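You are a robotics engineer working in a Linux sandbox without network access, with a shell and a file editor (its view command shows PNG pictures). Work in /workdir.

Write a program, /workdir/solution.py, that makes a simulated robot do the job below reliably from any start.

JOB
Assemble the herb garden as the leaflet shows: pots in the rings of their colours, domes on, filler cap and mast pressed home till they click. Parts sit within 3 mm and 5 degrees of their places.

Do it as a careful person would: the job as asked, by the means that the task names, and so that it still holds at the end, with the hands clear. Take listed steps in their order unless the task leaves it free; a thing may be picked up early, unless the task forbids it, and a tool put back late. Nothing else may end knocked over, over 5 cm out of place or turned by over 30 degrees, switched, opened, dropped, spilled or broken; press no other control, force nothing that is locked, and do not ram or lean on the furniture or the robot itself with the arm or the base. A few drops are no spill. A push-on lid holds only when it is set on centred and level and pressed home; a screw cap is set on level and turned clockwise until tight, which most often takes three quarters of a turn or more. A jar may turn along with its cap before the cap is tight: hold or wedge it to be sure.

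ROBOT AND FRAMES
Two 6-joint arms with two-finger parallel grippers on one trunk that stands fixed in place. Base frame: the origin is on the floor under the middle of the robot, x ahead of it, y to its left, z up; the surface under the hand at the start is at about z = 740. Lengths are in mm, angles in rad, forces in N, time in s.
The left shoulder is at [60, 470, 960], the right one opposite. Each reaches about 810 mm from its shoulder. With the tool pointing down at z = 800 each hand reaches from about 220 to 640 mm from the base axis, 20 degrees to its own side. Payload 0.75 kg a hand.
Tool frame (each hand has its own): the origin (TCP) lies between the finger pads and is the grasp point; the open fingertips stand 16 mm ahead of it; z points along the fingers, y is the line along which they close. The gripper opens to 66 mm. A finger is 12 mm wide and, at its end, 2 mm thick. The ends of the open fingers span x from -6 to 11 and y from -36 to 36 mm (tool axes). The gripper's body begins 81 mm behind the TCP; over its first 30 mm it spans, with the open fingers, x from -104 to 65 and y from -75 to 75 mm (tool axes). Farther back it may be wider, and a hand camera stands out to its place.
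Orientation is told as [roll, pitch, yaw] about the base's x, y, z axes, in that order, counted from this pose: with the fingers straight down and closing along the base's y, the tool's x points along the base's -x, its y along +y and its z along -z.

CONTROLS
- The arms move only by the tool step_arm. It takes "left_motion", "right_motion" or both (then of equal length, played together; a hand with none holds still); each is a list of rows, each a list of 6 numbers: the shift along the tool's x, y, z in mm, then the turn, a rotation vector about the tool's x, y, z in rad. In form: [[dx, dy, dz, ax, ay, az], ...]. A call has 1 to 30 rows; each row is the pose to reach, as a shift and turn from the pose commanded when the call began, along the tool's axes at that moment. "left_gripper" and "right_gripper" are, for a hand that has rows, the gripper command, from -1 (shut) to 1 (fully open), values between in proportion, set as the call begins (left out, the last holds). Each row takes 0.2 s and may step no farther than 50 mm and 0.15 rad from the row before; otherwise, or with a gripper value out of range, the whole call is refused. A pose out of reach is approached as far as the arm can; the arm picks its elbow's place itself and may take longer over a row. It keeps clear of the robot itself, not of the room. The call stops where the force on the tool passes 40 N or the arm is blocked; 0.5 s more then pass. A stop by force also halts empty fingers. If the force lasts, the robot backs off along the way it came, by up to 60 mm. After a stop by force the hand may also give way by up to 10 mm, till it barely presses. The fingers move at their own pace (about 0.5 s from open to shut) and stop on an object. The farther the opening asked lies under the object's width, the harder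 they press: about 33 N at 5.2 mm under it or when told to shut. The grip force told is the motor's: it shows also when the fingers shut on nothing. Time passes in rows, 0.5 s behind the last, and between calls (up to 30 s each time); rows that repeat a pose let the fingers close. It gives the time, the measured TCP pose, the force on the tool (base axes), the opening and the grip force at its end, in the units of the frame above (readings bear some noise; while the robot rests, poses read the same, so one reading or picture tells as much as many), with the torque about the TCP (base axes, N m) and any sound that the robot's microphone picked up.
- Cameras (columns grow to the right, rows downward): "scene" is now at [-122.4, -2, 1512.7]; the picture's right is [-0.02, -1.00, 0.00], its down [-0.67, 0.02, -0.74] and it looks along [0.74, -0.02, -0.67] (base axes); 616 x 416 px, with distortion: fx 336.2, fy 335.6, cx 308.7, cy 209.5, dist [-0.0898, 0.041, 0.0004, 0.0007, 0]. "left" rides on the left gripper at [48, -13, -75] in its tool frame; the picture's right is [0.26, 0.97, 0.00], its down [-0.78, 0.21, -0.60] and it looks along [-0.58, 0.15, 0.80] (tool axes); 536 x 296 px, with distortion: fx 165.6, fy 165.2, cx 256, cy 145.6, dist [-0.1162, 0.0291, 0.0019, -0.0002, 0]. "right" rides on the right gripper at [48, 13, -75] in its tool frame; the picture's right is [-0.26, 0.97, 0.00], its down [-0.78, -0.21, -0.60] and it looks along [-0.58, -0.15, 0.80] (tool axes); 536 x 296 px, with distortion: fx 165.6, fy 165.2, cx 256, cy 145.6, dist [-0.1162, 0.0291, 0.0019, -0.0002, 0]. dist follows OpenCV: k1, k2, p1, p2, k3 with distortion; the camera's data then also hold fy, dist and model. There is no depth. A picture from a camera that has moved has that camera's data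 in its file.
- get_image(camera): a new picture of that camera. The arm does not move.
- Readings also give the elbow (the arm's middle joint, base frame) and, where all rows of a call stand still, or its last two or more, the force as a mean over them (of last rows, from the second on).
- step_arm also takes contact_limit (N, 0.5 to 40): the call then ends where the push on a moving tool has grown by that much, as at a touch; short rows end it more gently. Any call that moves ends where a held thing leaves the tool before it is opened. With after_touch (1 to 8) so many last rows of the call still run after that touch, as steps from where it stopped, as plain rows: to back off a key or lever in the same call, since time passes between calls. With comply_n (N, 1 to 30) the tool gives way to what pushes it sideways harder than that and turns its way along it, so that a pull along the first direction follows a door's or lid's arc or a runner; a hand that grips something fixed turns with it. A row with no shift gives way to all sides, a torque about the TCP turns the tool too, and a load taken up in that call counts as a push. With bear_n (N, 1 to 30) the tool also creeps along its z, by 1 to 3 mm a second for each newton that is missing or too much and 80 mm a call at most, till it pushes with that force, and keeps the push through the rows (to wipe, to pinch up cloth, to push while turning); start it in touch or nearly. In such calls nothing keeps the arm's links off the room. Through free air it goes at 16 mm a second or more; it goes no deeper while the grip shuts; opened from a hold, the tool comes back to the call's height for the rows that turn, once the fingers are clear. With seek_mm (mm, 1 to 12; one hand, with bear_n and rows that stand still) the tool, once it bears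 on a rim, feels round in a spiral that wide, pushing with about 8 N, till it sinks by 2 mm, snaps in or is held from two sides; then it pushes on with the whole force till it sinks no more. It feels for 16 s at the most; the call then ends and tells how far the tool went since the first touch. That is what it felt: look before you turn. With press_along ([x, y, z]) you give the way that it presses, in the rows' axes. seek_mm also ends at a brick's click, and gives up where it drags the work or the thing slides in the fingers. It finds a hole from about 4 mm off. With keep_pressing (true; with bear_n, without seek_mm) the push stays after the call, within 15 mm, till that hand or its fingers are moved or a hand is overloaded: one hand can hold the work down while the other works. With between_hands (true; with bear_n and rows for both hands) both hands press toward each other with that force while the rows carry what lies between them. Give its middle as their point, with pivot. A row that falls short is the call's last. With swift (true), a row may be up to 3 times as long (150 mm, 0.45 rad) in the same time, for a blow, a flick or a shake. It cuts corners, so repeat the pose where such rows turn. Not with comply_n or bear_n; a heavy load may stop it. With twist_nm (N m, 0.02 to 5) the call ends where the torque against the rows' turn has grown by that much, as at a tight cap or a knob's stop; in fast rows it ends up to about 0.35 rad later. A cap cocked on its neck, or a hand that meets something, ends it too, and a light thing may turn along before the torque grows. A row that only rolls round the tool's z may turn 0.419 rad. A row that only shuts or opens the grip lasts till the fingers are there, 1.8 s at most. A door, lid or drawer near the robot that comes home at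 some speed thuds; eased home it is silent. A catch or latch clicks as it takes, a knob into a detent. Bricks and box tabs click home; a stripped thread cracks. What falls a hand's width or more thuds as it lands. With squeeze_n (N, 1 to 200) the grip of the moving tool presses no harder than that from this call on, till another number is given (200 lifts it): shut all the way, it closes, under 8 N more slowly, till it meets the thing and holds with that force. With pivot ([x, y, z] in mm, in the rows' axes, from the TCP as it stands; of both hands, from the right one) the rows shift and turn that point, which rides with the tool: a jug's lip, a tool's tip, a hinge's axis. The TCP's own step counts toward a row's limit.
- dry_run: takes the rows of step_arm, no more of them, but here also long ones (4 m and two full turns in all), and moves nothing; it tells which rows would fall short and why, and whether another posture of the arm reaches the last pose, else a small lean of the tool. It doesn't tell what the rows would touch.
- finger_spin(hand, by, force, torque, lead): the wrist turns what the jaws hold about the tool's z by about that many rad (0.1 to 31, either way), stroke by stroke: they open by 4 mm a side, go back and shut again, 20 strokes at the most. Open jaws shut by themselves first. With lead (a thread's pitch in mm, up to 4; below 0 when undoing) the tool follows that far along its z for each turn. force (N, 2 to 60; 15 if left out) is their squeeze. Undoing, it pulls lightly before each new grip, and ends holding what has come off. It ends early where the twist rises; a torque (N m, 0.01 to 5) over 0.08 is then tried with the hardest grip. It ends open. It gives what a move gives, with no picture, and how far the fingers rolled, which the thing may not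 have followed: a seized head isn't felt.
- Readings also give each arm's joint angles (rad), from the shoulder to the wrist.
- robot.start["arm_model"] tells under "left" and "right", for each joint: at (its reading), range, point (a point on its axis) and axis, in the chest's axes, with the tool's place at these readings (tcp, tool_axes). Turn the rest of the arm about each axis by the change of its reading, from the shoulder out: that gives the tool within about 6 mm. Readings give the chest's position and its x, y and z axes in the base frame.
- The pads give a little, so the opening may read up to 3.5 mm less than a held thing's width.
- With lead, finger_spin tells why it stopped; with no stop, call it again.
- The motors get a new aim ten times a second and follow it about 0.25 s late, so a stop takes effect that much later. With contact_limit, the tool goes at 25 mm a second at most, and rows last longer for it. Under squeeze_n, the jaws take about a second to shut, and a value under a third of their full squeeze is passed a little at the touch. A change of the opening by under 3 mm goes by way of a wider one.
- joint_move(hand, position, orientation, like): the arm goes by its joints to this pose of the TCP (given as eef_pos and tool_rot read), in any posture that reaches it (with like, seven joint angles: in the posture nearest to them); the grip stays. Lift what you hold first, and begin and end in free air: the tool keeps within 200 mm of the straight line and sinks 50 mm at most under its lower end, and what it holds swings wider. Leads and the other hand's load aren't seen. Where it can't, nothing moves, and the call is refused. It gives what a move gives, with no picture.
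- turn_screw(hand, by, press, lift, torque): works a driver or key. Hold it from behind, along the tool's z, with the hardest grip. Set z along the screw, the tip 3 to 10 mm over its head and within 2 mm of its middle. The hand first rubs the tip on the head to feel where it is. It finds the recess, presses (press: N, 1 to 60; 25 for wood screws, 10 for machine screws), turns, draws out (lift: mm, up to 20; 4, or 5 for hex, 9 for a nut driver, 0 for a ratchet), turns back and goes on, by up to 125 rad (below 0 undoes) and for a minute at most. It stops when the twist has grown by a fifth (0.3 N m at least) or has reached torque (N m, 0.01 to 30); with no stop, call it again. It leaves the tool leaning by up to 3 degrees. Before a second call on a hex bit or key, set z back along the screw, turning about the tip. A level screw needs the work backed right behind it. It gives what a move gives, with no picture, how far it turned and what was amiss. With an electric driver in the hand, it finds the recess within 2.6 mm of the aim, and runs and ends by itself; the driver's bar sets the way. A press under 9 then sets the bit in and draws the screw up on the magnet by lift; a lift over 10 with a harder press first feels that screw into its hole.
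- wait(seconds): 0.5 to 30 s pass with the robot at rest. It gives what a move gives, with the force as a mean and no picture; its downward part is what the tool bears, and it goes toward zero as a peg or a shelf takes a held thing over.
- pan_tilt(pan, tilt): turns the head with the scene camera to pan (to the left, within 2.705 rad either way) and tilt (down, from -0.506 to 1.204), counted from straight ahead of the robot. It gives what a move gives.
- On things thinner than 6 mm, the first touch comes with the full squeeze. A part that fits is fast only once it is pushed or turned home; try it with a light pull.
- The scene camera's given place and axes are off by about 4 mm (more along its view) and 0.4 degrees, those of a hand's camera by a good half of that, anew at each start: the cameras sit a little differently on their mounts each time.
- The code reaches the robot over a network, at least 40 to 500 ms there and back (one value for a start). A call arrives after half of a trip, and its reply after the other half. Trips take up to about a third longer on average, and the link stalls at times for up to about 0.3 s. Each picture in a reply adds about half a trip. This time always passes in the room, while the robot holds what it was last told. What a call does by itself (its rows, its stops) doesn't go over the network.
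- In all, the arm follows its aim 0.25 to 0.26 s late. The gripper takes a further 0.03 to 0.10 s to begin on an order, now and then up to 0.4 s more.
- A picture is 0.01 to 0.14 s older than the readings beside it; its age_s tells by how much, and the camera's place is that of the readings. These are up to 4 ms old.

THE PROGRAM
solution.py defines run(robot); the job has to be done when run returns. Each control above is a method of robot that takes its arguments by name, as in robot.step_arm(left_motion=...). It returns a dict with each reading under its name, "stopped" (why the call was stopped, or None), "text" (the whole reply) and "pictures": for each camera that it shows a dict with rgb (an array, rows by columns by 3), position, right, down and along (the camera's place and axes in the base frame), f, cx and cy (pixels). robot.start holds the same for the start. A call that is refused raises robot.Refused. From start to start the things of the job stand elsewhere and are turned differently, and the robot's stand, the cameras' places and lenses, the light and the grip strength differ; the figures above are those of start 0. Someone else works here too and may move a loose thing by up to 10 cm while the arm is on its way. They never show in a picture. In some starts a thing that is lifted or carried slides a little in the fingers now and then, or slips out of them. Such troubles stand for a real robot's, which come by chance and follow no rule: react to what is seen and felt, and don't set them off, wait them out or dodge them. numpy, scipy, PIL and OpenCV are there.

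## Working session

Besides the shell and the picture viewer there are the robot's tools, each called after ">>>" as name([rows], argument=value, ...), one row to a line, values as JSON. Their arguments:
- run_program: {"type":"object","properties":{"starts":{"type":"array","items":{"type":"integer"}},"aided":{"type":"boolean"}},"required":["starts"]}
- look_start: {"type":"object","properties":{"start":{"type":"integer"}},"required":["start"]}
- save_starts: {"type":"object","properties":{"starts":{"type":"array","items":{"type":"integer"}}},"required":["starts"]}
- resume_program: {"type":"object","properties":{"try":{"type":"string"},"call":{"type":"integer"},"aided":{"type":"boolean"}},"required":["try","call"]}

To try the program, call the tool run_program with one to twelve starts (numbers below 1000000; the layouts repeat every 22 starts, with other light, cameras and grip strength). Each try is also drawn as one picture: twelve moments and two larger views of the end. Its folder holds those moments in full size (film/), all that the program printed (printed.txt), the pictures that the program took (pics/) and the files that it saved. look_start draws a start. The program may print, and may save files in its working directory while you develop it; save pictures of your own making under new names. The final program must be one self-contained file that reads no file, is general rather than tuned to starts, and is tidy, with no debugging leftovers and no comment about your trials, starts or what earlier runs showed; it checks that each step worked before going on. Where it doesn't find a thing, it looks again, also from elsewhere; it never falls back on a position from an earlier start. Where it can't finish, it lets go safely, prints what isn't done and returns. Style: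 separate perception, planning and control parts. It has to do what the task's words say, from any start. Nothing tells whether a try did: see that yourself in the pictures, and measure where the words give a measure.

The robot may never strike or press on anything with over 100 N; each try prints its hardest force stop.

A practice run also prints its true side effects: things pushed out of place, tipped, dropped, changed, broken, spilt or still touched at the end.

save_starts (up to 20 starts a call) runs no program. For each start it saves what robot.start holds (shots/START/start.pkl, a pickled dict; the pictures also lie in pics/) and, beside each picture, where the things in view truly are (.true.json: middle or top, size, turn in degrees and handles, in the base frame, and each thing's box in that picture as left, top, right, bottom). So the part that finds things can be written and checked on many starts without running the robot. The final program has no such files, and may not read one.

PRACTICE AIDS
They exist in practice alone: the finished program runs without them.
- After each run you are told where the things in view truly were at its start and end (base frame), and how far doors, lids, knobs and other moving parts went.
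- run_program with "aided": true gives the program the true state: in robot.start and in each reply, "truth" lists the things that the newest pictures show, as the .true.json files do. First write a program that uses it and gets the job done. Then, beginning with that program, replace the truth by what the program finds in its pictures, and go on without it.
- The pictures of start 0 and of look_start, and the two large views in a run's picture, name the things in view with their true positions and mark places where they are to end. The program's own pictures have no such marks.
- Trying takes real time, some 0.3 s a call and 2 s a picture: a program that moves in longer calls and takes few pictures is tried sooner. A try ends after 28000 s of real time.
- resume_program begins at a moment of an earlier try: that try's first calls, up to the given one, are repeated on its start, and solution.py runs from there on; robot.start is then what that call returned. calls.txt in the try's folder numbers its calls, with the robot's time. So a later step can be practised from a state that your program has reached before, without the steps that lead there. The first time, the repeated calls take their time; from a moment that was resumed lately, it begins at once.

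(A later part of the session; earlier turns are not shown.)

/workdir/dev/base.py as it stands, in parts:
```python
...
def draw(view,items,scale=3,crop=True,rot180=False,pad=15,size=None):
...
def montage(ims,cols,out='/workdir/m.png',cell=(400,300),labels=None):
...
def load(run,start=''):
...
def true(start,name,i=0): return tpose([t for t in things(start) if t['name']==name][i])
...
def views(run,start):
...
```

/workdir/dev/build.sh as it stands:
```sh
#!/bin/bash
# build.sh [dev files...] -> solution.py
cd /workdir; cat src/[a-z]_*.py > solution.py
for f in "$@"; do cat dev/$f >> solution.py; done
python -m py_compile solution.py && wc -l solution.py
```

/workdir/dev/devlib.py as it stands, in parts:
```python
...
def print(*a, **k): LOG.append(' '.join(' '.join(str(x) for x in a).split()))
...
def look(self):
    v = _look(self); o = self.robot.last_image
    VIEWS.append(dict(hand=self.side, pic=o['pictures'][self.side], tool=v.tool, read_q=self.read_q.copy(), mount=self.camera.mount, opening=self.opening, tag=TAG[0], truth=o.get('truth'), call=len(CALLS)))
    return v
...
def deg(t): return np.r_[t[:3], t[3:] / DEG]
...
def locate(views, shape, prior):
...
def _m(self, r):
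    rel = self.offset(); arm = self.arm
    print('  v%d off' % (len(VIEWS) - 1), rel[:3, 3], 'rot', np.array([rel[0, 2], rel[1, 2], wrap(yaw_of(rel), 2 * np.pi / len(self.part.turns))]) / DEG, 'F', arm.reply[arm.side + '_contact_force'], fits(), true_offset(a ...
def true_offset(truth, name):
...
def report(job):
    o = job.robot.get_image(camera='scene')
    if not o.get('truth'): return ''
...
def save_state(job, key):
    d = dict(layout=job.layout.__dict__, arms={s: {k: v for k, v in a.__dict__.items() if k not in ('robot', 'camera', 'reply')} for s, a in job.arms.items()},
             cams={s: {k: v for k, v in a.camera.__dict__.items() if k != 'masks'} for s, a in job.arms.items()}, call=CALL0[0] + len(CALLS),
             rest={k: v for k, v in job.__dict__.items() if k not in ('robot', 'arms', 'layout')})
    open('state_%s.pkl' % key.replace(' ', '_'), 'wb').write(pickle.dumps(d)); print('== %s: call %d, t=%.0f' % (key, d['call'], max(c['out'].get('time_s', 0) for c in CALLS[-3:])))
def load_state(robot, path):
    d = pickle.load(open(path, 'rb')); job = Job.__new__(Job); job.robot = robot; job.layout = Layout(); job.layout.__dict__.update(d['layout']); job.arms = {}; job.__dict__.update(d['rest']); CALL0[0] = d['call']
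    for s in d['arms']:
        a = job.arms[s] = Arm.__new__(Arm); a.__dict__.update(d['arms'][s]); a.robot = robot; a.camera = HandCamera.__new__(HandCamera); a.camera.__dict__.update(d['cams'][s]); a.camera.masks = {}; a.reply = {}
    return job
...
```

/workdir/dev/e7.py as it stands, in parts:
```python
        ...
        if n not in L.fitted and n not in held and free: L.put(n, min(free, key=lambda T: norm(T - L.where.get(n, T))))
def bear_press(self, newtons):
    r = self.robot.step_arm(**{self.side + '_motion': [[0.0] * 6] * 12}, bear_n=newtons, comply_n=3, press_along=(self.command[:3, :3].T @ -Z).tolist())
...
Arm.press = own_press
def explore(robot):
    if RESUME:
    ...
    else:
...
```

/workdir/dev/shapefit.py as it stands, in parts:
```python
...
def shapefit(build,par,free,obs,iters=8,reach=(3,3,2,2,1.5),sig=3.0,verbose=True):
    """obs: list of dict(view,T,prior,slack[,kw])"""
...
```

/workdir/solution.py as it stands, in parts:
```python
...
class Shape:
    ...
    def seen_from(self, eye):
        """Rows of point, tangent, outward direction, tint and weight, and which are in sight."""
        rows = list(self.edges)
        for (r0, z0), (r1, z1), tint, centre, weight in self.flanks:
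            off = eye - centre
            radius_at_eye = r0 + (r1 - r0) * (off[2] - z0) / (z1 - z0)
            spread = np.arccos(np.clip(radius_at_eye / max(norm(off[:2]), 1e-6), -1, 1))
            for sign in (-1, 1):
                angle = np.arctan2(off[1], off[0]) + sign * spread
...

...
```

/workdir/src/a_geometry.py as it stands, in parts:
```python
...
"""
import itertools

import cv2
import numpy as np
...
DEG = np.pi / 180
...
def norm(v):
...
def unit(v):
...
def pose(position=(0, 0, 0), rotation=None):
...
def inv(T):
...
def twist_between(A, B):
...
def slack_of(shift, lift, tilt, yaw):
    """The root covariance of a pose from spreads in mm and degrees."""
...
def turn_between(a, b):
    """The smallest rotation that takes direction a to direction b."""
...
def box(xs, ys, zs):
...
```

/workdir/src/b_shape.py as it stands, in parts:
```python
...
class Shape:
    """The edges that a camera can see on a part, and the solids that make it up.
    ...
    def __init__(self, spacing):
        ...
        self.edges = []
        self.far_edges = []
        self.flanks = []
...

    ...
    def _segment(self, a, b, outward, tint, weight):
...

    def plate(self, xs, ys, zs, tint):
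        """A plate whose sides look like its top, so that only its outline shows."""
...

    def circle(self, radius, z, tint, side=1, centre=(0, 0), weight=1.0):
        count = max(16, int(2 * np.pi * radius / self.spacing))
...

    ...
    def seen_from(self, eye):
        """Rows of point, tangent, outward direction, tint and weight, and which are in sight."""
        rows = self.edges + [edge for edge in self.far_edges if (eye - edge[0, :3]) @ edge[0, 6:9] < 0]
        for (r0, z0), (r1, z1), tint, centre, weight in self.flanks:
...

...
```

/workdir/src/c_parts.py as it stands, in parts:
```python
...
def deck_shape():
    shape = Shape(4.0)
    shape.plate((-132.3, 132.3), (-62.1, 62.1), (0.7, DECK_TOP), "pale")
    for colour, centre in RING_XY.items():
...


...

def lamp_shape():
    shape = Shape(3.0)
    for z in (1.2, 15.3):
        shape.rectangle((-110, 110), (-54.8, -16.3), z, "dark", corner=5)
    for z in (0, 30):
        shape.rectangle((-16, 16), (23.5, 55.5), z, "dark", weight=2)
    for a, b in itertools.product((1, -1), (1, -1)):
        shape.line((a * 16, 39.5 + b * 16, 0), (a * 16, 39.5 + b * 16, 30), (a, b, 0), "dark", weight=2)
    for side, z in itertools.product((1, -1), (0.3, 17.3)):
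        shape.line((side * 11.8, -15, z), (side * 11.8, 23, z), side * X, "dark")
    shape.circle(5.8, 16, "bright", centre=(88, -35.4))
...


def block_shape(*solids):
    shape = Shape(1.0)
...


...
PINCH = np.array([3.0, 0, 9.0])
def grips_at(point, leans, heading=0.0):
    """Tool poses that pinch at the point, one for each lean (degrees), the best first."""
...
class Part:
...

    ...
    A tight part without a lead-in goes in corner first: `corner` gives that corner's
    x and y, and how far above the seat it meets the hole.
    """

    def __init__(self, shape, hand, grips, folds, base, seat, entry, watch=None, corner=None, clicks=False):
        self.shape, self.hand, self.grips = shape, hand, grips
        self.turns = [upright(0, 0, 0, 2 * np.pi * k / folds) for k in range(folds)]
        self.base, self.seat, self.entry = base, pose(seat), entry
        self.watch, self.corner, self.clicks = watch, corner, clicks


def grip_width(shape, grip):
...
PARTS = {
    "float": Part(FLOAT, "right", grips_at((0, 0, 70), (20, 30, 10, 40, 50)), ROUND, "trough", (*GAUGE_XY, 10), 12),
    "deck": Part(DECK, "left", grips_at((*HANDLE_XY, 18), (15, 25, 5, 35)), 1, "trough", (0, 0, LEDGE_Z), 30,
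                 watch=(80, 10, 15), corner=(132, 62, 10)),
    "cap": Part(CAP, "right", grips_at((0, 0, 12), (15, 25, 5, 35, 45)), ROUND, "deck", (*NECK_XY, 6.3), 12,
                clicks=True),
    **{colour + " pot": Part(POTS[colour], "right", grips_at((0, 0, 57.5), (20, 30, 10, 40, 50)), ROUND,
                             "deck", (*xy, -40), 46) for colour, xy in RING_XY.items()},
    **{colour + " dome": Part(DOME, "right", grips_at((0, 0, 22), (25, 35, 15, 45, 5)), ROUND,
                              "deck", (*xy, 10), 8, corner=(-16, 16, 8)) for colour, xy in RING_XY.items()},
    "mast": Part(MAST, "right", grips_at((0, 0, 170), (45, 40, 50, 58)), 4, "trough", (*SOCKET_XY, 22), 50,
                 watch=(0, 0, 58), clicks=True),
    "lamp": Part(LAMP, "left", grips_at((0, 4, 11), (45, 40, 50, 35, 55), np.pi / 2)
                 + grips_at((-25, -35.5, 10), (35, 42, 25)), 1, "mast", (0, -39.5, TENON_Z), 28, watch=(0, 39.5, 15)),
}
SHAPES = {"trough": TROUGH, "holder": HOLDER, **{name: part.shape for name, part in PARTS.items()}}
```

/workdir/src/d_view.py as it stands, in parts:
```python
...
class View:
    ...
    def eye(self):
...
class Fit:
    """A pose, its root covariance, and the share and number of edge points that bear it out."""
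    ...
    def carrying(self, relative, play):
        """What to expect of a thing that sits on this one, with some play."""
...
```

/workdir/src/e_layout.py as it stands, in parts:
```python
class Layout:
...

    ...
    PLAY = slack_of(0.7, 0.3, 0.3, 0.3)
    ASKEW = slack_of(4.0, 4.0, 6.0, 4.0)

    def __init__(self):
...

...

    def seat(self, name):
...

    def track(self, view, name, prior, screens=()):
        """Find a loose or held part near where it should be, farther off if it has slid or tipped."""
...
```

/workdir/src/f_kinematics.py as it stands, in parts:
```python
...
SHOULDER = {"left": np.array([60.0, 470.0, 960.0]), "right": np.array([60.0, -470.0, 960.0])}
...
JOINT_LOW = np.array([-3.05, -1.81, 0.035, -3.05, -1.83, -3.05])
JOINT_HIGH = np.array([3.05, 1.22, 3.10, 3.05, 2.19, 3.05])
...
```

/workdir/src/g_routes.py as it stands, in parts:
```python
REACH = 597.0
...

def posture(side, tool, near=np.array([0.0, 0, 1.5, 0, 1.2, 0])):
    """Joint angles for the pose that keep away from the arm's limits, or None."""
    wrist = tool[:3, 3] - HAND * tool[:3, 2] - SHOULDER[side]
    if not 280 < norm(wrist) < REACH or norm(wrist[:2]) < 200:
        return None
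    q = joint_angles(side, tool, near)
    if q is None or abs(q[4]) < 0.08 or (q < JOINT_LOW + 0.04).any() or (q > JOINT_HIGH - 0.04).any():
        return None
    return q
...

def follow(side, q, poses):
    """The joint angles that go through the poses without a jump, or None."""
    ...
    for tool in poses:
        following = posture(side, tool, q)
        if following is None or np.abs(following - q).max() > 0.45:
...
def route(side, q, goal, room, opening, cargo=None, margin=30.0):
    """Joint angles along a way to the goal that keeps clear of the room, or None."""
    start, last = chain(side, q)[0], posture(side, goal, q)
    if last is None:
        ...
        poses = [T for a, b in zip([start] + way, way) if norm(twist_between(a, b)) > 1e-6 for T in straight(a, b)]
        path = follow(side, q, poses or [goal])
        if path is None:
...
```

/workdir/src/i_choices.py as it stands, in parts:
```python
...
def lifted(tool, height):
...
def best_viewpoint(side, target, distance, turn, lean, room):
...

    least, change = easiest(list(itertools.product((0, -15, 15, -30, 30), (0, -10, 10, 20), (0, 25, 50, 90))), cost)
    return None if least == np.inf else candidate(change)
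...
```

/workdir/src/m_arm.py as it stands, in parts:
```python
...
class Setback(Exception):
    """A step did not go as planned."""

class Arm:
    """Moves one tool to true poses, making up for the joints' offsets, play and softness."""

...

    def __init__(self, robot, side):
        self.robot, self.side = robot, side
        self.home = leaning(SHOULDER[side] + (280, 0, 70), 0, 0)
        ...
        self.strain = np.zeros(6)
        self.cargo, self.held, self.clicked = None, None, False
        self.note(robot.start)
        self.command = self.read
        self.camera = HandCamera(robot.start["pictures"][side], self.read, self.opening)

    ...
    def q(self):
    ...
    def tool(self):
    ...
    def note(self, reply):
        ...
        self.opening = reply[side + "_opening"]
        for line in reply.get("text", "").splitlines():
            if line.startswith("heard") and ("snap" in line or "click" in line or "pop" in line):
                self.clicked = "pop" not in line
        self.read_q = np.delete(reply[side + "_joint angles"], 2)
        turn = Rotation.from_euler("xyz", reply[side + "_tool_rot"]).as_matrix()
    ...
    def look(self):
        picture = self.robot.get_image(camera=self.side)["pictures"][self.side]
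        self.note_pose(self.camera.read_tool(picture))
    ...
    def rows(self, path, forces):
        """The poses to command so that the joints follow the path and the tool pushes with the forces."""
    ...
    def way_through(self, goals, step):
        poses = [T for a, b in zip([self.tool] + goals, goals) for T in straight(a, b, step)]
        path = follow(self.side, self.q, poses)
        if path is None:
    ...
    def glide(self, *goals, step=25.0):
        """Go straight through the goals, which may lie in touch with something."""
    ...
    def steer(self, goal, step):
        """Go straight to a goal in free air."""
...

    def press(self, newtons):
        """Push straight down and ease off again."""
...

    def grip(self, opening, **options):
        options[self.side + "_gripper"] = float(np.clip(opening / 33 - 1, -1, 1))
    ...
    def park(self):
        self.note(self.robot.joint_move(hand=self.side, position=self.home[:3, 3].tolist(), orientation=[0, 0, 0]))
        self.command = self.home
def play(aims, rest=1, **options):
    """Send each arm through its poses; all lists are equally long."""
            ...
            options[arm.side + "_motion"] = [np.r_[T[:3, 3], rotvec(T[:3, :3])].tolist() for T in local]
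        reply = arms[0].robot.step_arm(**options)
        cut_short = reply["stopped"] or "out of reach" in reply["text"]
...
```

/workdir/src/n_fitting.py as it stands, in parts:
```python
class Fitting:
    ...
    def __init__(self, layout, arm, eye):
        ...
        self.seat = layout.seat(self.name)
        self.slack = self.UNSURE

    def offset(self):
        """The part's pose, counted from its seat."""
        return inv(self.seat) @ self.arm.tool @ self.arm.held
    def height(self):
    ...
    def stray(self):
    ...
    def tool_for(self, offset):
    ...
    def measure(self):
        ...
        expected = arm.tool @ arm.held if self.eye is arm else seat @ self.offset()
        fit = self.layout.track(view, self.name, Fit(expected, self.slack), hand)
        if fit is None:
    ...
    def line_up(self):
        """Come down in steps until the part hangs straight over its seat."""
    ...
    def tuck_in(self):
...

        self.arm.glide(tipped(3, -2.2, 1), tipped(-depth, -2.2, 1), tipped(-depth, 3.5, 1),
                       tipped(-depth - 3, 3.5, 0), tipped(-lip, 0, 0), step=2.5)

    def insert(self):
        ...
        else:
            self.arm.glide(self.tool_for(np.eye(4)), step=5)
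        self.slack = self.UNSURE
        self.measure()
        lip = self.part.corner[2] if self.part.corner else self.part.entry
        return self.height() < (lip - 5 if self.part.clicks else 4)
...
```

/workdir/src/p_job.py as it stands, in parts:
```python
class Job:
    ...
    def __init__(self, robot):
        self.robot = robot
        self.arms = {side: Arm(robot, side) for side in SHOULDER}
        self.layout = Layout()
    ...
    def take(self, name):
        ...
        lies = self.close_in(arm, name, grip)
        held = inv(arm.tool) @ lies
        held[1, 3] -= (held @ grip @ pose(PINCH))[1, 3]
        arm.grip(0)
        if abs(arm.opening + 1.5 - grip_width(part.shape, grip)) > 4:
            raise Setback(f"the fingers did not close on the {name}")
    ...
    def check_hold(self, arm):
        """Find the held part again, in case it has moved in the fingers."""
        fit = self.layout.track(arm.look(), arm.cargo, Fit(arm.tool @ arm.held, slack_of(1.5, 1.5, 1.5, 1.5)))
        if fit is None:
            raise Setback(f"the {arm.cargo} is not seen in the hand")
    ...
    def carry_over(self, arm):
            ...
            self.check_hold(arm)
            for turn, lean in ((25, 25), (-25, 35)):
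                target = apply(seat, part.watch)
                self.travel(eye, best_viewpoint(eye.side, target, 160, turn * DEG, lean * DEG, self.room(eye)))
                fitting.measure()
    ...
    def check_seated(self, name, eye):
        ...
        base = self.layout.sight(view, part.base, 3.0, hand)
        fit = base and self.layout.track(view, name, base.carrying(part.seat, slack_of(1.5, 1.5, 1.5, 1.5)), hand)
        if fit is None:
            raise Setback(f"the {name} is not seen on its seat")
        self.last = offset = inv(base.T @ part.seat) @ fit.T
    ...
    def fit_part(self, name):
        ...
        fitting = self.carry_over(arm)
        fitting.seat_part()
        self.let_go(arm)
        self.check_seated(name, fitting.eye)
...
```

View /workdir/m.png

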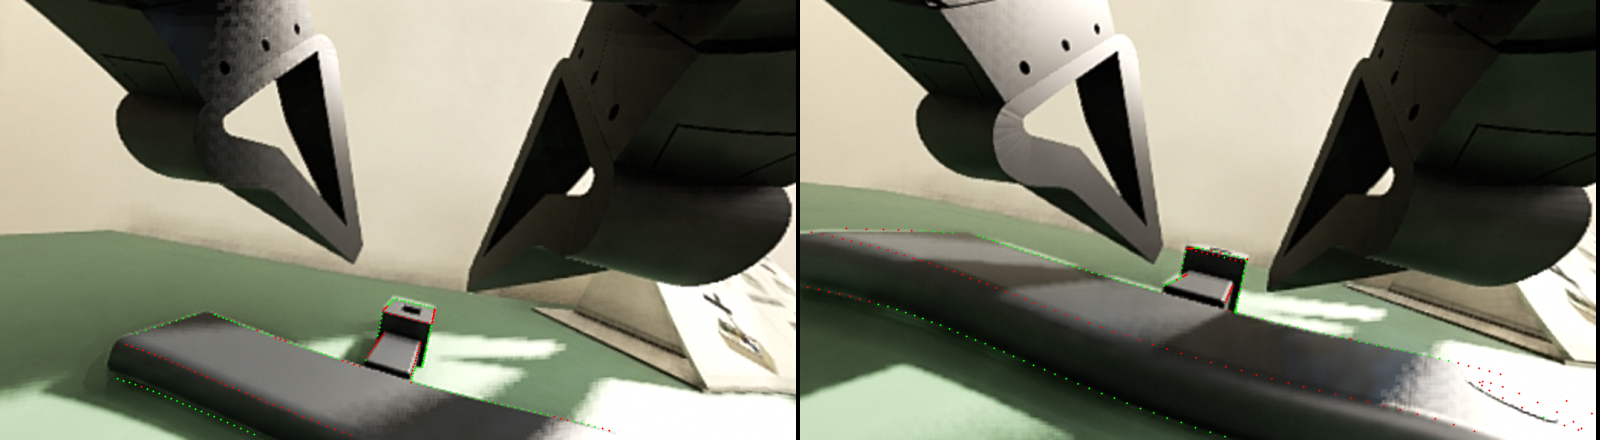

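```bash
cd /workdir/dev; python - <<'E'
import pickle
L=pickle.load(open('/workdir/runs/014_start14/log.pkl','rb'))
c=L['calls'][332]; print([k for k in c['out']]); print(c['out'].get('heard'), repr(c['out']['text'][-300:]))
c=[c for c in L['calls'] if c['name']=='get_image'][5]; print([k for k in c['out']], repr(c['out']['text'][:300]))
import glob,collections
n=collections.Counter()
for f in glob.glob('/workdir/runs/01[0-4]*/log.pkl'):
    L=pickle.load(open(f,'rb'))
    for c in (L['calls'] if isinstance(L,dict) else []):
        for l in c['out']['text'].splitlines():
            if 'heard' in l: n[c['name'],l[:60]]+=1
print(n)
E
```

```text
['stopped', 'text', 'time_s', 'left_eef_pos', 'left_tool_rot', 'left_contact_force', 'left_mean force', 'left_wrist_torque', 'left_opening', 'left_gripper_force', 'left_joint angles', 'left_elbow', 'right_eef_pos', 'right_tool_rot', 'right_contact_force', 'right_mean force', 'right_wrist_torque', 'right_opening', 'right_gripper_force', 'right_joint angles', 'right_elbow', "right joints allow a turn about the tool's z of", 'chest position', 'chest axes', 'head pan, tilt', 'heard', 'truth']
snap ".707, 0.417, 0.0, 1.552, 0.658, 0.602, -1.038]\nright_elbow: [192.8, -358.1, 1211.5]\nright joints allow a turn about the tool's z of: [4.014, -1.92]\nchest position: [0.0, 0.2, 960.2]\nchest axes: [[1.0, 0.0, 0.0001], [0.0, 1.0, -0.0001], [-0.0001, 0.0001, 1.0]]\nhead pan, tilt: [0.0, 0.799]\nheard: snap"
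['stopped', 'text', 'taken', 'truth'] 'taken'
Counter({('step_arm', 'heard: snap'): 12, ('step_arm', 'heard: pop'): 6})
```

```bash
cd /workdir; python - <<'E'
def sub(f,a,b):
    s=open(f).read(); assert a in s,(f,a); open(f,'w').write(s.replace(a,b))
def between(f,a,b,new):
    s=open(f).read(); i=s.index(a); j=s.index(b,i) if b else len(s); open(f,'w').write(s[:i]+new+s[j:])
f='src/b_shape.py'
sub(f,'self.far_edges = []','self.creases = []')
between(f,'    def plate(','    def circle(','''    def block(self, xs, ys, zs, tint, weight=1.0):
        """A solid box whose faces look alike, so that only its outline shows."""
        limits = np.array([xs, ys, zs], float)
        for along, i, j in itertools.product(range(3), (0, 1), (0, 1)):
            first, second = (along + 1) % 3, (along + 2) % 3
            ends = limits.T.copy()
            ends[:, first], ends[:, second] = limits[first, i], limits[second, j]
            faces = np.eye(3)[[first, second]] * [[2 * i - 1], [2 * j - 1]]
            self.creases.append((self._segment(*ends, faces.sum(0), tint, weight), faces))
        self.solids.append(box(xs, ys, zs))

''')
sub(f,'[edge for edge in self.far_edges if (eye - edge[0, :3]) @ edge[0, 6:9] < 0]','[edge for edge, faces in self.creases if (faces @ (eye - edge[0, :3])).prod() < 0]')
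f='src/c_parts.py'
sub(f,'shape.plate((-132.3','shape.block((-132.3')
between(f,'def lamp_shape','def block_shape','''def lamp_shape():
    shape = Shape(3.0)
    shape.block((-109.5, 109.5), (-54.8, -16.3), (1.2, 15.3), "dark")
    shape.block((-16, 16), (23.5, 55.5), (0, 30), "dark", weight=2)
    shape.block((-11.8, 11.8), (-17, 24), (0.3, 17.3), "dark")
    shape.circle(5.8, 16, "bright", centre=(88, -35.4))
    return shape


''')
sub(f,'''    x and y, and how far above the seat it meets the hole.
''','''    x and y, and how far above the seat it meets the hole. A `loose` part has to be centred by hand.
''')
sub(f,'watch=None, corner=None, clicks=False):','watch=None, corner=None,\n                 loose=False, clicks=False):')
sub(f,'self.watch, self.corner, self.clicks = watch, corner, clicks','self.watch, self.corner, self.loose, self.clicks = watch, corner, loose, clicks')
sub(f,'''12,
                clicks=True),''','''12,
                loose=True, clicks=True),''')
sub(f,'(*xy, -40), 46)','(*xy, -40), 46, loose=True)')
sub(f,'(*xy, 10), 8, corner=(-16, 16, 8)) for colour','(*xy, 10.7), 8, corner=(-16, 16, 8), loose=True)\n       for colour')
f='src/e_layout.py'
sub(f,'''    ASKEW = slack_of(4.0, 4.0, 6.0, 4.0)
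''','')
between(f,'    def track(',None,'''    def track(self, view, name, prior, loose, screens=()):
        """Find a part near the prior, or within the loose slack if it has slid or tipped."""
        fit = self.fit(view, name, prior, screens)
        if fit.support < 0.8:
            wide = self.fit(view, name, Fit(prior.T, loose), screens)
            if wide.support > fit.support + 0.1:
                fit = self.fit(view, name, Fit(wide.T, loose), screens)
        return fit if fit.support > 0.35 and fit.count > 15 else None


def slip_slack(tool, held):
    """How a held part may shift between the flat pads: along them, and about the line they close on."""
    spread = np.kron(np.eye(2), tool[:3, :3]) @ np.diag([4, 0.3, 4, 0.4 * DEG, 7 * DEG, 0.4 * DEG])
    return Fit(tool @ pose(PINCH), spread).carrying(pose(-PINCH) @ held, slack_of(1.5, 1.5, 1.0, 1.0)).slack


def squared(held, grip):
    """A gripped part's pose in the tool once the pads have centred it and lined it up."""
    pinch = held @ grip @ pose(PINCH)
    return pose(pinch[:3, 3] * (1, 0, 1), turn_between(pinch[:3, 1], Y) @ pinch[:3, :3]) @ inv(grip @ pose(PINCH))
''')
f='src/g_routes.py'
sub(f,'''def posture(side, tool, near=np.array([0.0, 0, 1.5, 0, 1.2, 0])):
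    """Joint angles for the pose that keep away from the arm's limits, or None."""''','''def posture(side, tool, near=np.array([0.0, 0, 1.5, 0, 1.2, 0]), spare=1.0):
    """Joint angles for the pose that keep some reserve (spare from 0 to 1) to the arm's limits, or None."""''')
sub(f,'280 < norm(wrist) < REACH or norm(wrist[:2]) < 200','250 + 30 * spare < norm(wrist) < REACH + 7 * (1 - spare) or norm(wrist[:2]) < 170 + 30 * spare')
sub(f,'''    if q is None or abs(q[4]) < 0.08 or (q < JOINT_LOW + 0.04).any() or (q > JOINT_HIGH - 0.04).any():
''','''    if q is None or abs(q[4]) < 0.1 * spare or np.minimum(q - JOINT_LOW, JOINT_HIGH - q).min() < 0.03 * spare:
''')
sub(f,'def follow(side, q, poses):','def follow(side, q, poses, spare=1.0):')
sub(f,'following = posture(side, tool, q)','following = posture(side, tool, q, spare)')
sub(f,'path = follow(side, q, poses or [goal])','path = follow(side, q, poses or [goal], 0.5)')
sub(f,'posture(side, goal, q)','posture(side, goal, q, 0.5)')
f='src/m_arm.py'
sub(f,'''class Arm:
''','''class Link:
    """Calls the robot's controls and keeps the last sound that a catch made."""

    def __init__(self, robot):
        self.robot, self.start, self.catch = robot, robot.start, None

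    def __call__(self, control, **arguments):
        try:
            reply = getattr(self.robot, control)(**arguments)
        except self.robot.Refused as refusal:
            raise Setback(f"{control} was refused: {refusal}") from None
        for sound in re.findall("snap|click|pop", str(reply.get("heard"))):
            self.catch = "open" if sound == "pop" else "shut"
        return reply


class Arm:
''')
sub(f,'''    def __init__(self, robot, side):
        self.robot, self.side = robot, side''','''    def __init__(self, link, side):
        self.link, self.side = link, side''')
sub(f,'self.cargo, self.held, self.clicked = None, None, False','self.cargo, self.held = None, None')
sub(f,'self.note(robot.start)','self.note(link.start)')
sub(f,'robot.start["pictures"][side]','link.start["pictures"][side]')
between(f,'        for line in reply.get("text"','        self.read_q = np.delete','')
sub(f,'self.robot.get_image(camera=self.side)','self.link("get_image", camera=self.side)')
sub(f,'self.robot.joint_move(hand=self.side, position=self.home[:3, 3].tolist(), orientation=[0, 0, 0])','self.link("joint_move", hand=self.side, position=self.home[:3, 3].tolist(), orientation=[0, 0, 0])')
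sub(f,'arms[0].robot.step_arm(**options)','arms[0].link("step_arm", **options)')
sub(f,'path = follow(self.side, self.q, poses)','path = follow(self.side, self.q, poses, 0.0)')
between(f,'    def press(self','    def grip(','''    def press(self, depth, newtons):
        """Go straight down, push, and ease off to a light touch that cannot pull on the work."""
        path = self.way_through([lifted(self.tool, -depth)], 2.0)
        way = self.rows(path, -Z)
        push = self.rows(path[-1:] * 6, -np.outer(np.linspace(2, newtons, 6), Z))
        play({self: way + push + push[-1:] * 3 + push[-2::-2]})
        self.strain = np.zeros(6)

''')
sub('src/a_geometry.py','import itertools\n','import itertools\nimport re\n')
f='src/n_fitting.py'
sub(f,'Fit(expected, self.slack), hand)','Fit(expected, self.slack), slip_slack(arm.tool, arm.held), hand)')
sub(f,'''        self.arm.glide(tipped(3, -2.2, 1), tipped(-depth, -2.2, 1), tipped(-depth, 3.5, 1),
                       tipped(-depth - 3, 3.5, 0), tipped(-lip, 0, 0), step=2.5)''','''        self.arm.glide(tipped(3, -2.2, 1), tipped(-depth, -2.2, 1), tipped(-depth, 3, 1),
                       tipped(-depth - 3, 3, 0), tipped(self.poise - lip, 0, 0), step=2.5)''')
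sub(f,'self.arm.glide(self.tool_for(np.eye(4)), step=5)','self.arm.glide(self.tool_for(pose(Z * self.poise)), step=5)')
sub(f,'''        self.slack = self.UNSURE

    def offset''','''        self.slack = self.UNSURE
        self.poise = 4.0 if self.part.clicks else 1.0 if self.part.loose else 0.0

    def offset''')
between(f,'        lip = self.part.corner[2] if',None,'''        return self.height() < self.poise + 3.5

    def centre(self):
        """Even out the play that a loose part has in its seat."""
        for _ in range(6):
            if not self.part.loose or (self.stray() < 0.9 and self.height() < self.poise + 2):
                break
            self.arm.steer(self.tool_for(pose(Z * self.poise)), 8)
            self.measure()

    def press_home(self):
        for newtons in (12, 12, 15, 15, 20, 25):
            self.arm.press(max(self.height(), 0), newtons)
            if self.arm.link.catch == "shut":
                return
            self.measure()
            self.centre()
        raise Setback(f"the {self.name} does not click")

    def seat_part(self):
        for _ in range(5):
            self.line_up()
            if self.insert():
                self.centre()
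                return self.press_home() if self.part.clicks else None
            self.arm.glide(lifted(self.arm.tool, max(self.part.entry + 6 - self.height(), 4)), step=5)
        raise Setback(f"the {self.name} does not go in")
''')
f='src/p_job.py'
sub(f,'''        self.robot = robot
        self.arms = {side: Arm(robot, side) for side in SHOULDER}''','''        self.link = Link(robot)
        self.arms = {side: Arm(self.link, side) for side in SHOULDER}''')
sub(f,'''        held = inv(arm.tool) @ lies
        held[1, 3] -= (held @ grip @ pose(PINCH))[1, 3]
''','''        held = squared(inv(arm.tool) @ lies, grip)
''')
sub(f,'abs(arm.opening + 1.5 - grip_width(part.shape, grip)) > 4','abs(arm.opening + 0.5 - grip_width(part.shape, grip)) > 5')
sub(f,'''        fit = self.layout.track(arm.look(), arm.cargo, Fit(arm.tool @ arm.held, slack_of(1.5, 1.5, 1.5, 1.5)))
''','''        view, loose = arm.look(), slip_slack(arm.tool, arm.held)
        fit = self.layout.track(view, arm.cargo, Fit(arm.tool @ arm.held, 0.4 * loose), loose)
''')
sub(f,'((25, 25), (-25, 35))','((-20, 35), (30, 28))')
sub(f,'target, 160, turn','target, 200, turn')
sub(f,'''        fit = base and self.layout.track(view, name, base.carrying(part.seat, slack_of(1.5, 1.5, 1.5, 1.5)), hand)
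''','''        fit = base and self.layout.track(view, name, base.carrying(part.seat, slack_of(1.5, 1.5, 1.5, 1.5)),
                                         slack_of(4, 4, 6, 4), hand)
''')
sub(f,'''        fitting.seat_part()
''','''        if PARTS[name].clicks:
            self.link.catch = None
        fitting.seat_part()
''')
sub('src/i_choices.py','(0, 25, 50, 90))), cost)','(0, 20, 45, 80))), cost)')
# dev
f='dev/devlib.py'
s=open(f).read().replace('self.robot.last_image','self.link.robot.last_image').replace('arm.robot.last_image','arm.link.robot.last_image').replace("job.robot.get_image","job.link.robot.get_image")
s=s.replace("('robot', 'camera', 'reply')","('link', 'camera', 'reply')").replace("('robot', 'arms', 'layout')","('link', 'arms', 'layout')").replace("job.robot = robot;","job.link = Link(robot);").replace("a.robot = robot;","a.link = job.link; a.__dict__.pop('clicked', 0);")
open(f,'w').write(s)
f='dev/e7.py'
between(f,'def bear_press','def explore','')
sub(f,'job.robot.get_image','job.link.robot.get_image')
E
sed -i "s/^RESUME = .*/RESUME = ('014_start14', 'mast')/" dev/e7.py; dev/build.sh devlib.py e7.py; cd dev; cat > q18.py <<'E'
from base import *
for s,name in ((15,'lamp'),(14,'lamp'),(21,'deck')):
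    V=views(14,s)
    for k,v in enumerate(V):
        f=[x for x in v.e.get('fits',[]) if x[0]==name]
        if v.tag==name and f and k<(43 if name=='deck' else 999):
            g=locate([v],SHAPES[name],Fit(f[0][4],slack_of(4,0.5,0.7,2) if name=='lamp' else slack_of(3,3,1.5,1.5))); print(s,k,'%.2f -> %.2f/%d'%(f[-1][2],g.support,g.count),deg(twist_between(f[-1][1],g.T)))
E
python q18.py
```

```text
1717 solution.py
15 180 0.59 -> 0.71/120 [ 0.95 -0.45 -0.7   0.68 -0.23  1.03]
15 181 0.57 -> 0.75/140 [ 0.87  0.24 -0.29 -0.25 -0.18 -0.47]
15 183 0.50 -> 0.65/112 [ 0.7  -0.42 -0.53  0.41 -0.13  0.7 ]
15 184 0.59 -> 0.63/132 [ 1.38 -1.31 -0.6   0.24 -0.13  1.02]
15 186 0.54 -> 0.60/105 [ 1.73 -0.64 -1.69  1.12  1.32  0.48]
15 187 0.57 -> 0.79/156 [ 0.77 -0.15 -0.29  0.06 -0.21  0.39]
14 158 0.72 -> 0.81/171 [ 0.41 -0.21 -0.47 -0.02 -0.34  0.15]
14 159 0.84 -> 0.77/148 [ 0.89 -0.71 -0.83 -0.44 -1.28  0.56]
14 160 0.71 -> 0.63/113 [ 1.05 -0.5  -0.87  0.74  0.09  0.41]
14 162 0.67 -> 0.82/176 [ 0.19 -0.17 -0.26 -0.04 -0.14  0.06]
14 163 0.77 -> 0.76/153 [ 0.18 -0.06 -0.27 -0.05 -0.03 -0.09]
14 164 0.70 -> 0.61/124 [ 0.69 -0.17 -0.55  0.16 -0.32 -0.2 ]
14 165 0.70 -> 0.63/130 [ 0.95 -1.1  -0.72  0.3   0.29  0.16]
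14 166 0.74 -> 0.68/131 [ 0.33 -0.17 -0.46  0.43 -0.    0.14]
14 168 0.71 -> 0.81/173 [ 0.48 -0.24 -0.55 -0.02 -0.43  0.12]
14 169 0.80 -> 0.72/145 [ 0.48 -0.25 -0.37  0.15  0.07  0.14]
14 170 0.68 -> 0.61/125 [ 0.59 -0.15 -0.7   0.22 -0.3  -0.27]
14 171 0.69 -> 0.59/114 [ 0.53 -0.3  -0.63  0.56  0.05  0.22]
14 172 0.75 -> 0.66/127 [ 0.35 -0.24 -0.39  0.29  0.07  0.14]
21 34 0.93 -> 0.93/294 [ 0.07 -0.02 -0.29 -0.05 -0.08  0.01]
21 35 0.92 -> 0.95/267 [ 0.07 -0.08 -0.28  0.01 -0.09  0.06]
21 36 0.92 -> 0.95/248 [ 0.08 -0.05 -0.25 -0.04 -0.11  0.02]
21 37 0.93 -> 0.96/247 [ 0.08 -0.07 -0.27 -0.02 -0.09  0.01]
21 38 0.87 -> 0.96/176 [ 0.05  0.03 -0.28 -0.01 -0.14  0.01]
21 39 0.87 -> 0.95/175 [ 0.07 -0.04 -0.3  -0.02 -0.14  0.01]
21 40 0.79 -> 0.78/321 [ 0.11  0.14 -0.24 -0.02  0.08  0.  ]
21 41 0.91 -> 0.98/228 [ 6.1   5.6  -5.05 -0.35 -1.39 -0.37]
21 42 0.86 -> 0.94/233 [ 5.42  4.75 -4.19 -0.24 -1.09 -0.44]
```

```bash
cd /workdir; python - <<'E'
def sub(f,a,b):
    s=open(f).read(); assert a in s,(f,a); open(f,'w').write(s.replace(a,b))
f='src/b_shape.py'
sub(f,'def block(self, xs, ys, zs, tint, weight=1.0):','def block(self, xs, ys, zs, tint, rounding=0.0, weight=1.0):')
sub(f,'limits = np.array([xs, ys, zs], float)','limits = np.array([xs, ys, zs]) + np.array([rounding, -rounding])')
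sub(f,'tint, weight), faces))\n        self.solids.append(box(xs, ys, zs))','tint, weight), faces, rounding))\n        self.solids.append(box(*limits + 0.7 * np.array([-rounding, rounding])))')
sub(f,'''        rows = self.edges + [edge for edge, faces in self.creases if (faces @ (eye - edge[0, :3])).prod() < 0]
''','''        rows = list(self.edges)
        for edge, faces, rounding in self.creases:
            facing = faces @ (eye - edge[0, :3])
            if facing.prod() < 0:
                rows.append(np.c_[edge[:, :3] + rounding * unit(np.abs(facing[::-1]) @ faces), edge[:, 3:]])
''')
E
cat > dev/geo9.py <<'E'
from shapefit import *
def lamp(p):
    S=Shape(3.0)
    S.block((-p['L'],p['L']),(p['y0'],p['y1']),(p['b'],p['h']),'dark',p['r'])
    w=p['w']; S.block((-w,w),(39.5-w,39.5+w),(0,30),'dark',p['r2'],weight=2)
    S.block((-p['aw'],p['aw']),(-19,26),(p['a0'],p['ah']),'dark',p['r3'])
    S.circle(p['br'],p['bz'],'bright',centre=(p['bx'],p['by']))
    return S
par=dict(y0=-55.5,y1=-15.5,h=16,b=0.2,L=110.2,r=4,w=16.2,r2=1.3,aw=12,ah=17.5,a0=0.2,r3=1.3,br=5.9,bz=16.2,bx=88,by=-35.5); obs=[]
for run,s,ks in ((13,10,range(182,195)),(14,14,range(158,167)),(14,15,range(180,188))):
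    V=views(run,s)
    for k in ks:
        v=V[k]; f=[x for x in v.e.get('fits',[]) if x[0]=='lamp']
        if f: obs.append(dict(view=v,T=f[-1][1],prior=f[-1][1],slack=slack_of(1.5,1.5,0.5,0.7)))
par=shapefit(lamp,par,list(par),obs,iters=8,reach=(4,3,2,2,1.5),sig=1.5)
montage([draw(obs[k]['view'],[(lamp(par),obs[k]['T'])],scale=3,pad=5,rot180=True) for k in (0,3,7,13,15,22)],3,cell=(560,340))
E
cd dev; python geo9.py
```

```text
y0=-55.33(0.19) y1=-14.92(0.21) h=16.24(0.16) b=0.05(0.23) L=111.33(0.28) r=4.29(0.48) w=16.10(0.05) r2=0.09(0.18) aw=11.78(0.15) ah=18.12(0.21) a0=-0.10(0.26) r3=1.13(0.62) br=5.83(0.08) bz=16.28(0.16) bx=87.81(0.28) by=-35.09(0.19)
support [0.87 0.9  0.93 0.93 0.92 0.97 0.7  0.93 0.91 0.82 0.73 0.93 0.8  0.88 0.69 0.78 0.85 0.68 0.75 0.74 0.77 0.75 0.73 0.8  0.73 0.78] rms 0.21
```

View /workdir/m.png

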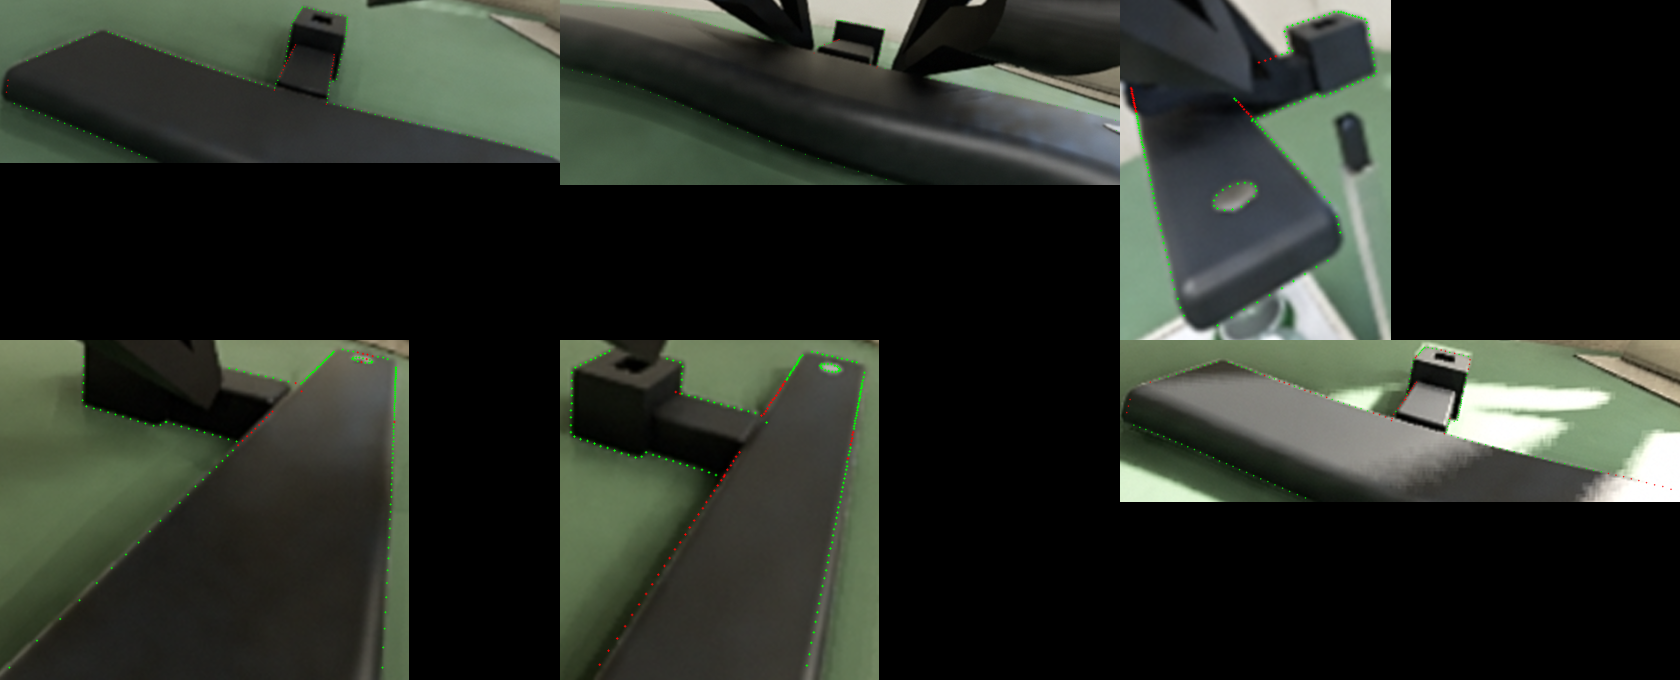

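```bash
cd /workdir; python - <<'E'
def sub(f,a,b):
    s=open(f).read(); assert a in s,(f,a); open(f,'w').write(s.replace(a,b))
f='src/c_parts.py'
sub(f,'shape.block((-109.5, 109.5), (-54.8, -16.3), (1.2, 15.3), "dark")','shape.block((-111, 111), (-55.3, -15), (0, 16.1), "dark", rounding=4)')
sub(f,'shape.block((-11.8, 11.8), (-17, 24), (0.3, 17.3), "dark")','shape.block((-11.8, 11.8), (-19, 26), (0, 18), "dark", rounding=1)')
sub(f,'shape.circle(5.8, 16, "bright", centre=(88, -35.4))','shape.circle(5.8, 16.3, "bright", centre=(87.8, -35.1))')
sub(f,'grips_at((-25, -35.5, 10), (35, 42, 25))','grips_at((-32, -35, 11), (35, 42, 25))')
sub(f,'grips_at((0, 4, 11), (45','grips_at((0, 5, 12), (45')
E
dev/build.sh devlib.py e7.py; grep -h -A8 'grow lamp' shots/14/pics/000_scene.true.json | tr -d ' \n' | cut -c1-300; python - <<'E'
import json
print([t for t in json.load(open('/workdir/shots/14/pics/000_scene.true.json'))['things'] if 'lamp' in t['name'] or 'dome' in t['name']][:3])
E
```

```text
1721 solution.py
{"time_s":0.0,"things":[{"name":"herbtrough","centre":[542.0,-12.0,776.0],"size":[280.0,177.0,72.0],"yaw":-101.0,"tilt":0,"foot_top_z":[740.0,812.0],"box":[230,156,317,208]},{"name":"floatgauge","centre":[425.0,-214.0,781.0],"size":[30.0,30.0,82.0],"yaw":-66.0,"tilt":0,"foot_top_z":[740.0,822.0],"bo
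[{'name': 'seedling dome', 'centre': [491.0, -440.0, 761.0], 'size': [48.0, 48.0, 43.0], 'yaw': -91.0, 'tilt': 0, 'foot_top_z': [740.0, 783.0], 'box': [391, 173, 406, 189]}, {'name': 'seedling dome', 'centre': [645.0, -335.0, 761.0], 'size': [48.0, 48.0, 43.0], 'yaw': -81.0, 'tilt': 0, 'foot_top_z': [740.0, 783.0], 'box': [351, 148, 364, 162]}, {'name': 'seedling dome', 'centre': [636.0, -404.0, 761.0], 'size': [48.0, 48.0, 43.0], 'yaw': -92.0, 'tilt': 0, 'foot_top_z': [740.0, 783.0], 'box': [370, 149, 383, 162]}]
```

>>> resume_program(try="014_start14", call=309, aided=true)

```text
start 14: the program ran to its end; ended at 766 s after 120 calls; force stops 0; side effects: hg mast is still touched; picture: runs/015_start14/film.png
truly, at the start (base frame, mm): herb trough middle [542.0, -12.0, 776.0], turned -101.0 degrees; float gauge middle [425.0, -214.0, 781.0], turned -66.0 degrees; pot deck middle [539.0, 337.0, 755.0], turned -93.0 degrees; basil pot middle [386.0, -418.0, 777.0], turned -68.0 degrees; seedling dome middle [491.0, -440.0, 761.0], turned -91.0 degrees; thyme pot middle [541.0, -230.0, 777.0], turned -78.0 degrees; seedling dome middle [645.0, -335.0, 761.0], turned -81.0 degrees; sage pot middle [343.0, -225.0, 777.0], turned -71.0 degrees; seedling dome middle [636.0, -404.0, 761.0], turned -92.0 degrees; grow lamp middle [737.0, 289.0, 755.0], turned -58.0 degrees; filler cap middle [464.0, -292.0, 748.0], turned -83.0 degrees; lamp mast middle [628.0, -253.0, 863.0], turned -85.0 degrees; mast holder middle [628.0, -253.0, 760.0], turned -85.0 degrees
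truly, at the end (base frame, mm): herb trough middle [381.0, -20.0, 776.0], turned -107.0 degrees; float gauge middle [360.0, -123.0, 791.0], turned -47.0 degrees; pot deck middle [364.0, -14.0, 817.0], turned -107.0 degrees; basil pot middle [404.0, 69.0, 799.0], turned -87.0 degrees; seedling dome middle [404.0, 70.0, 834.0], turned 11.0 degrees; thyme pot middle [386.0, 7.0, 799.0], turned -53.0 degrees; seedling dome middle [385.0, 8.0, 834.0], turned -70.0 degrees; sage pot middle [365.0, -56.0, 799.0], turned -65.0 degrees; seedling dome middle [365.0, -55.0, 834.0], turned -35.0 degrees; grow lamp middle [737.0, 289.0, 755.0], turned -58.0 degrees; filler cap middle [306.0, -105.0, 817.0], turned -48.0 degrees; lamp mast middle [443.0, -473.0, 933.0], turned -150.0 degrees; mast holder middle [628.0, -253.0, 760.0], turned -85.0 degrees
mast : the mast does not go in
mast : the mast does not go in
mast : the mast is not seen in the hand
```

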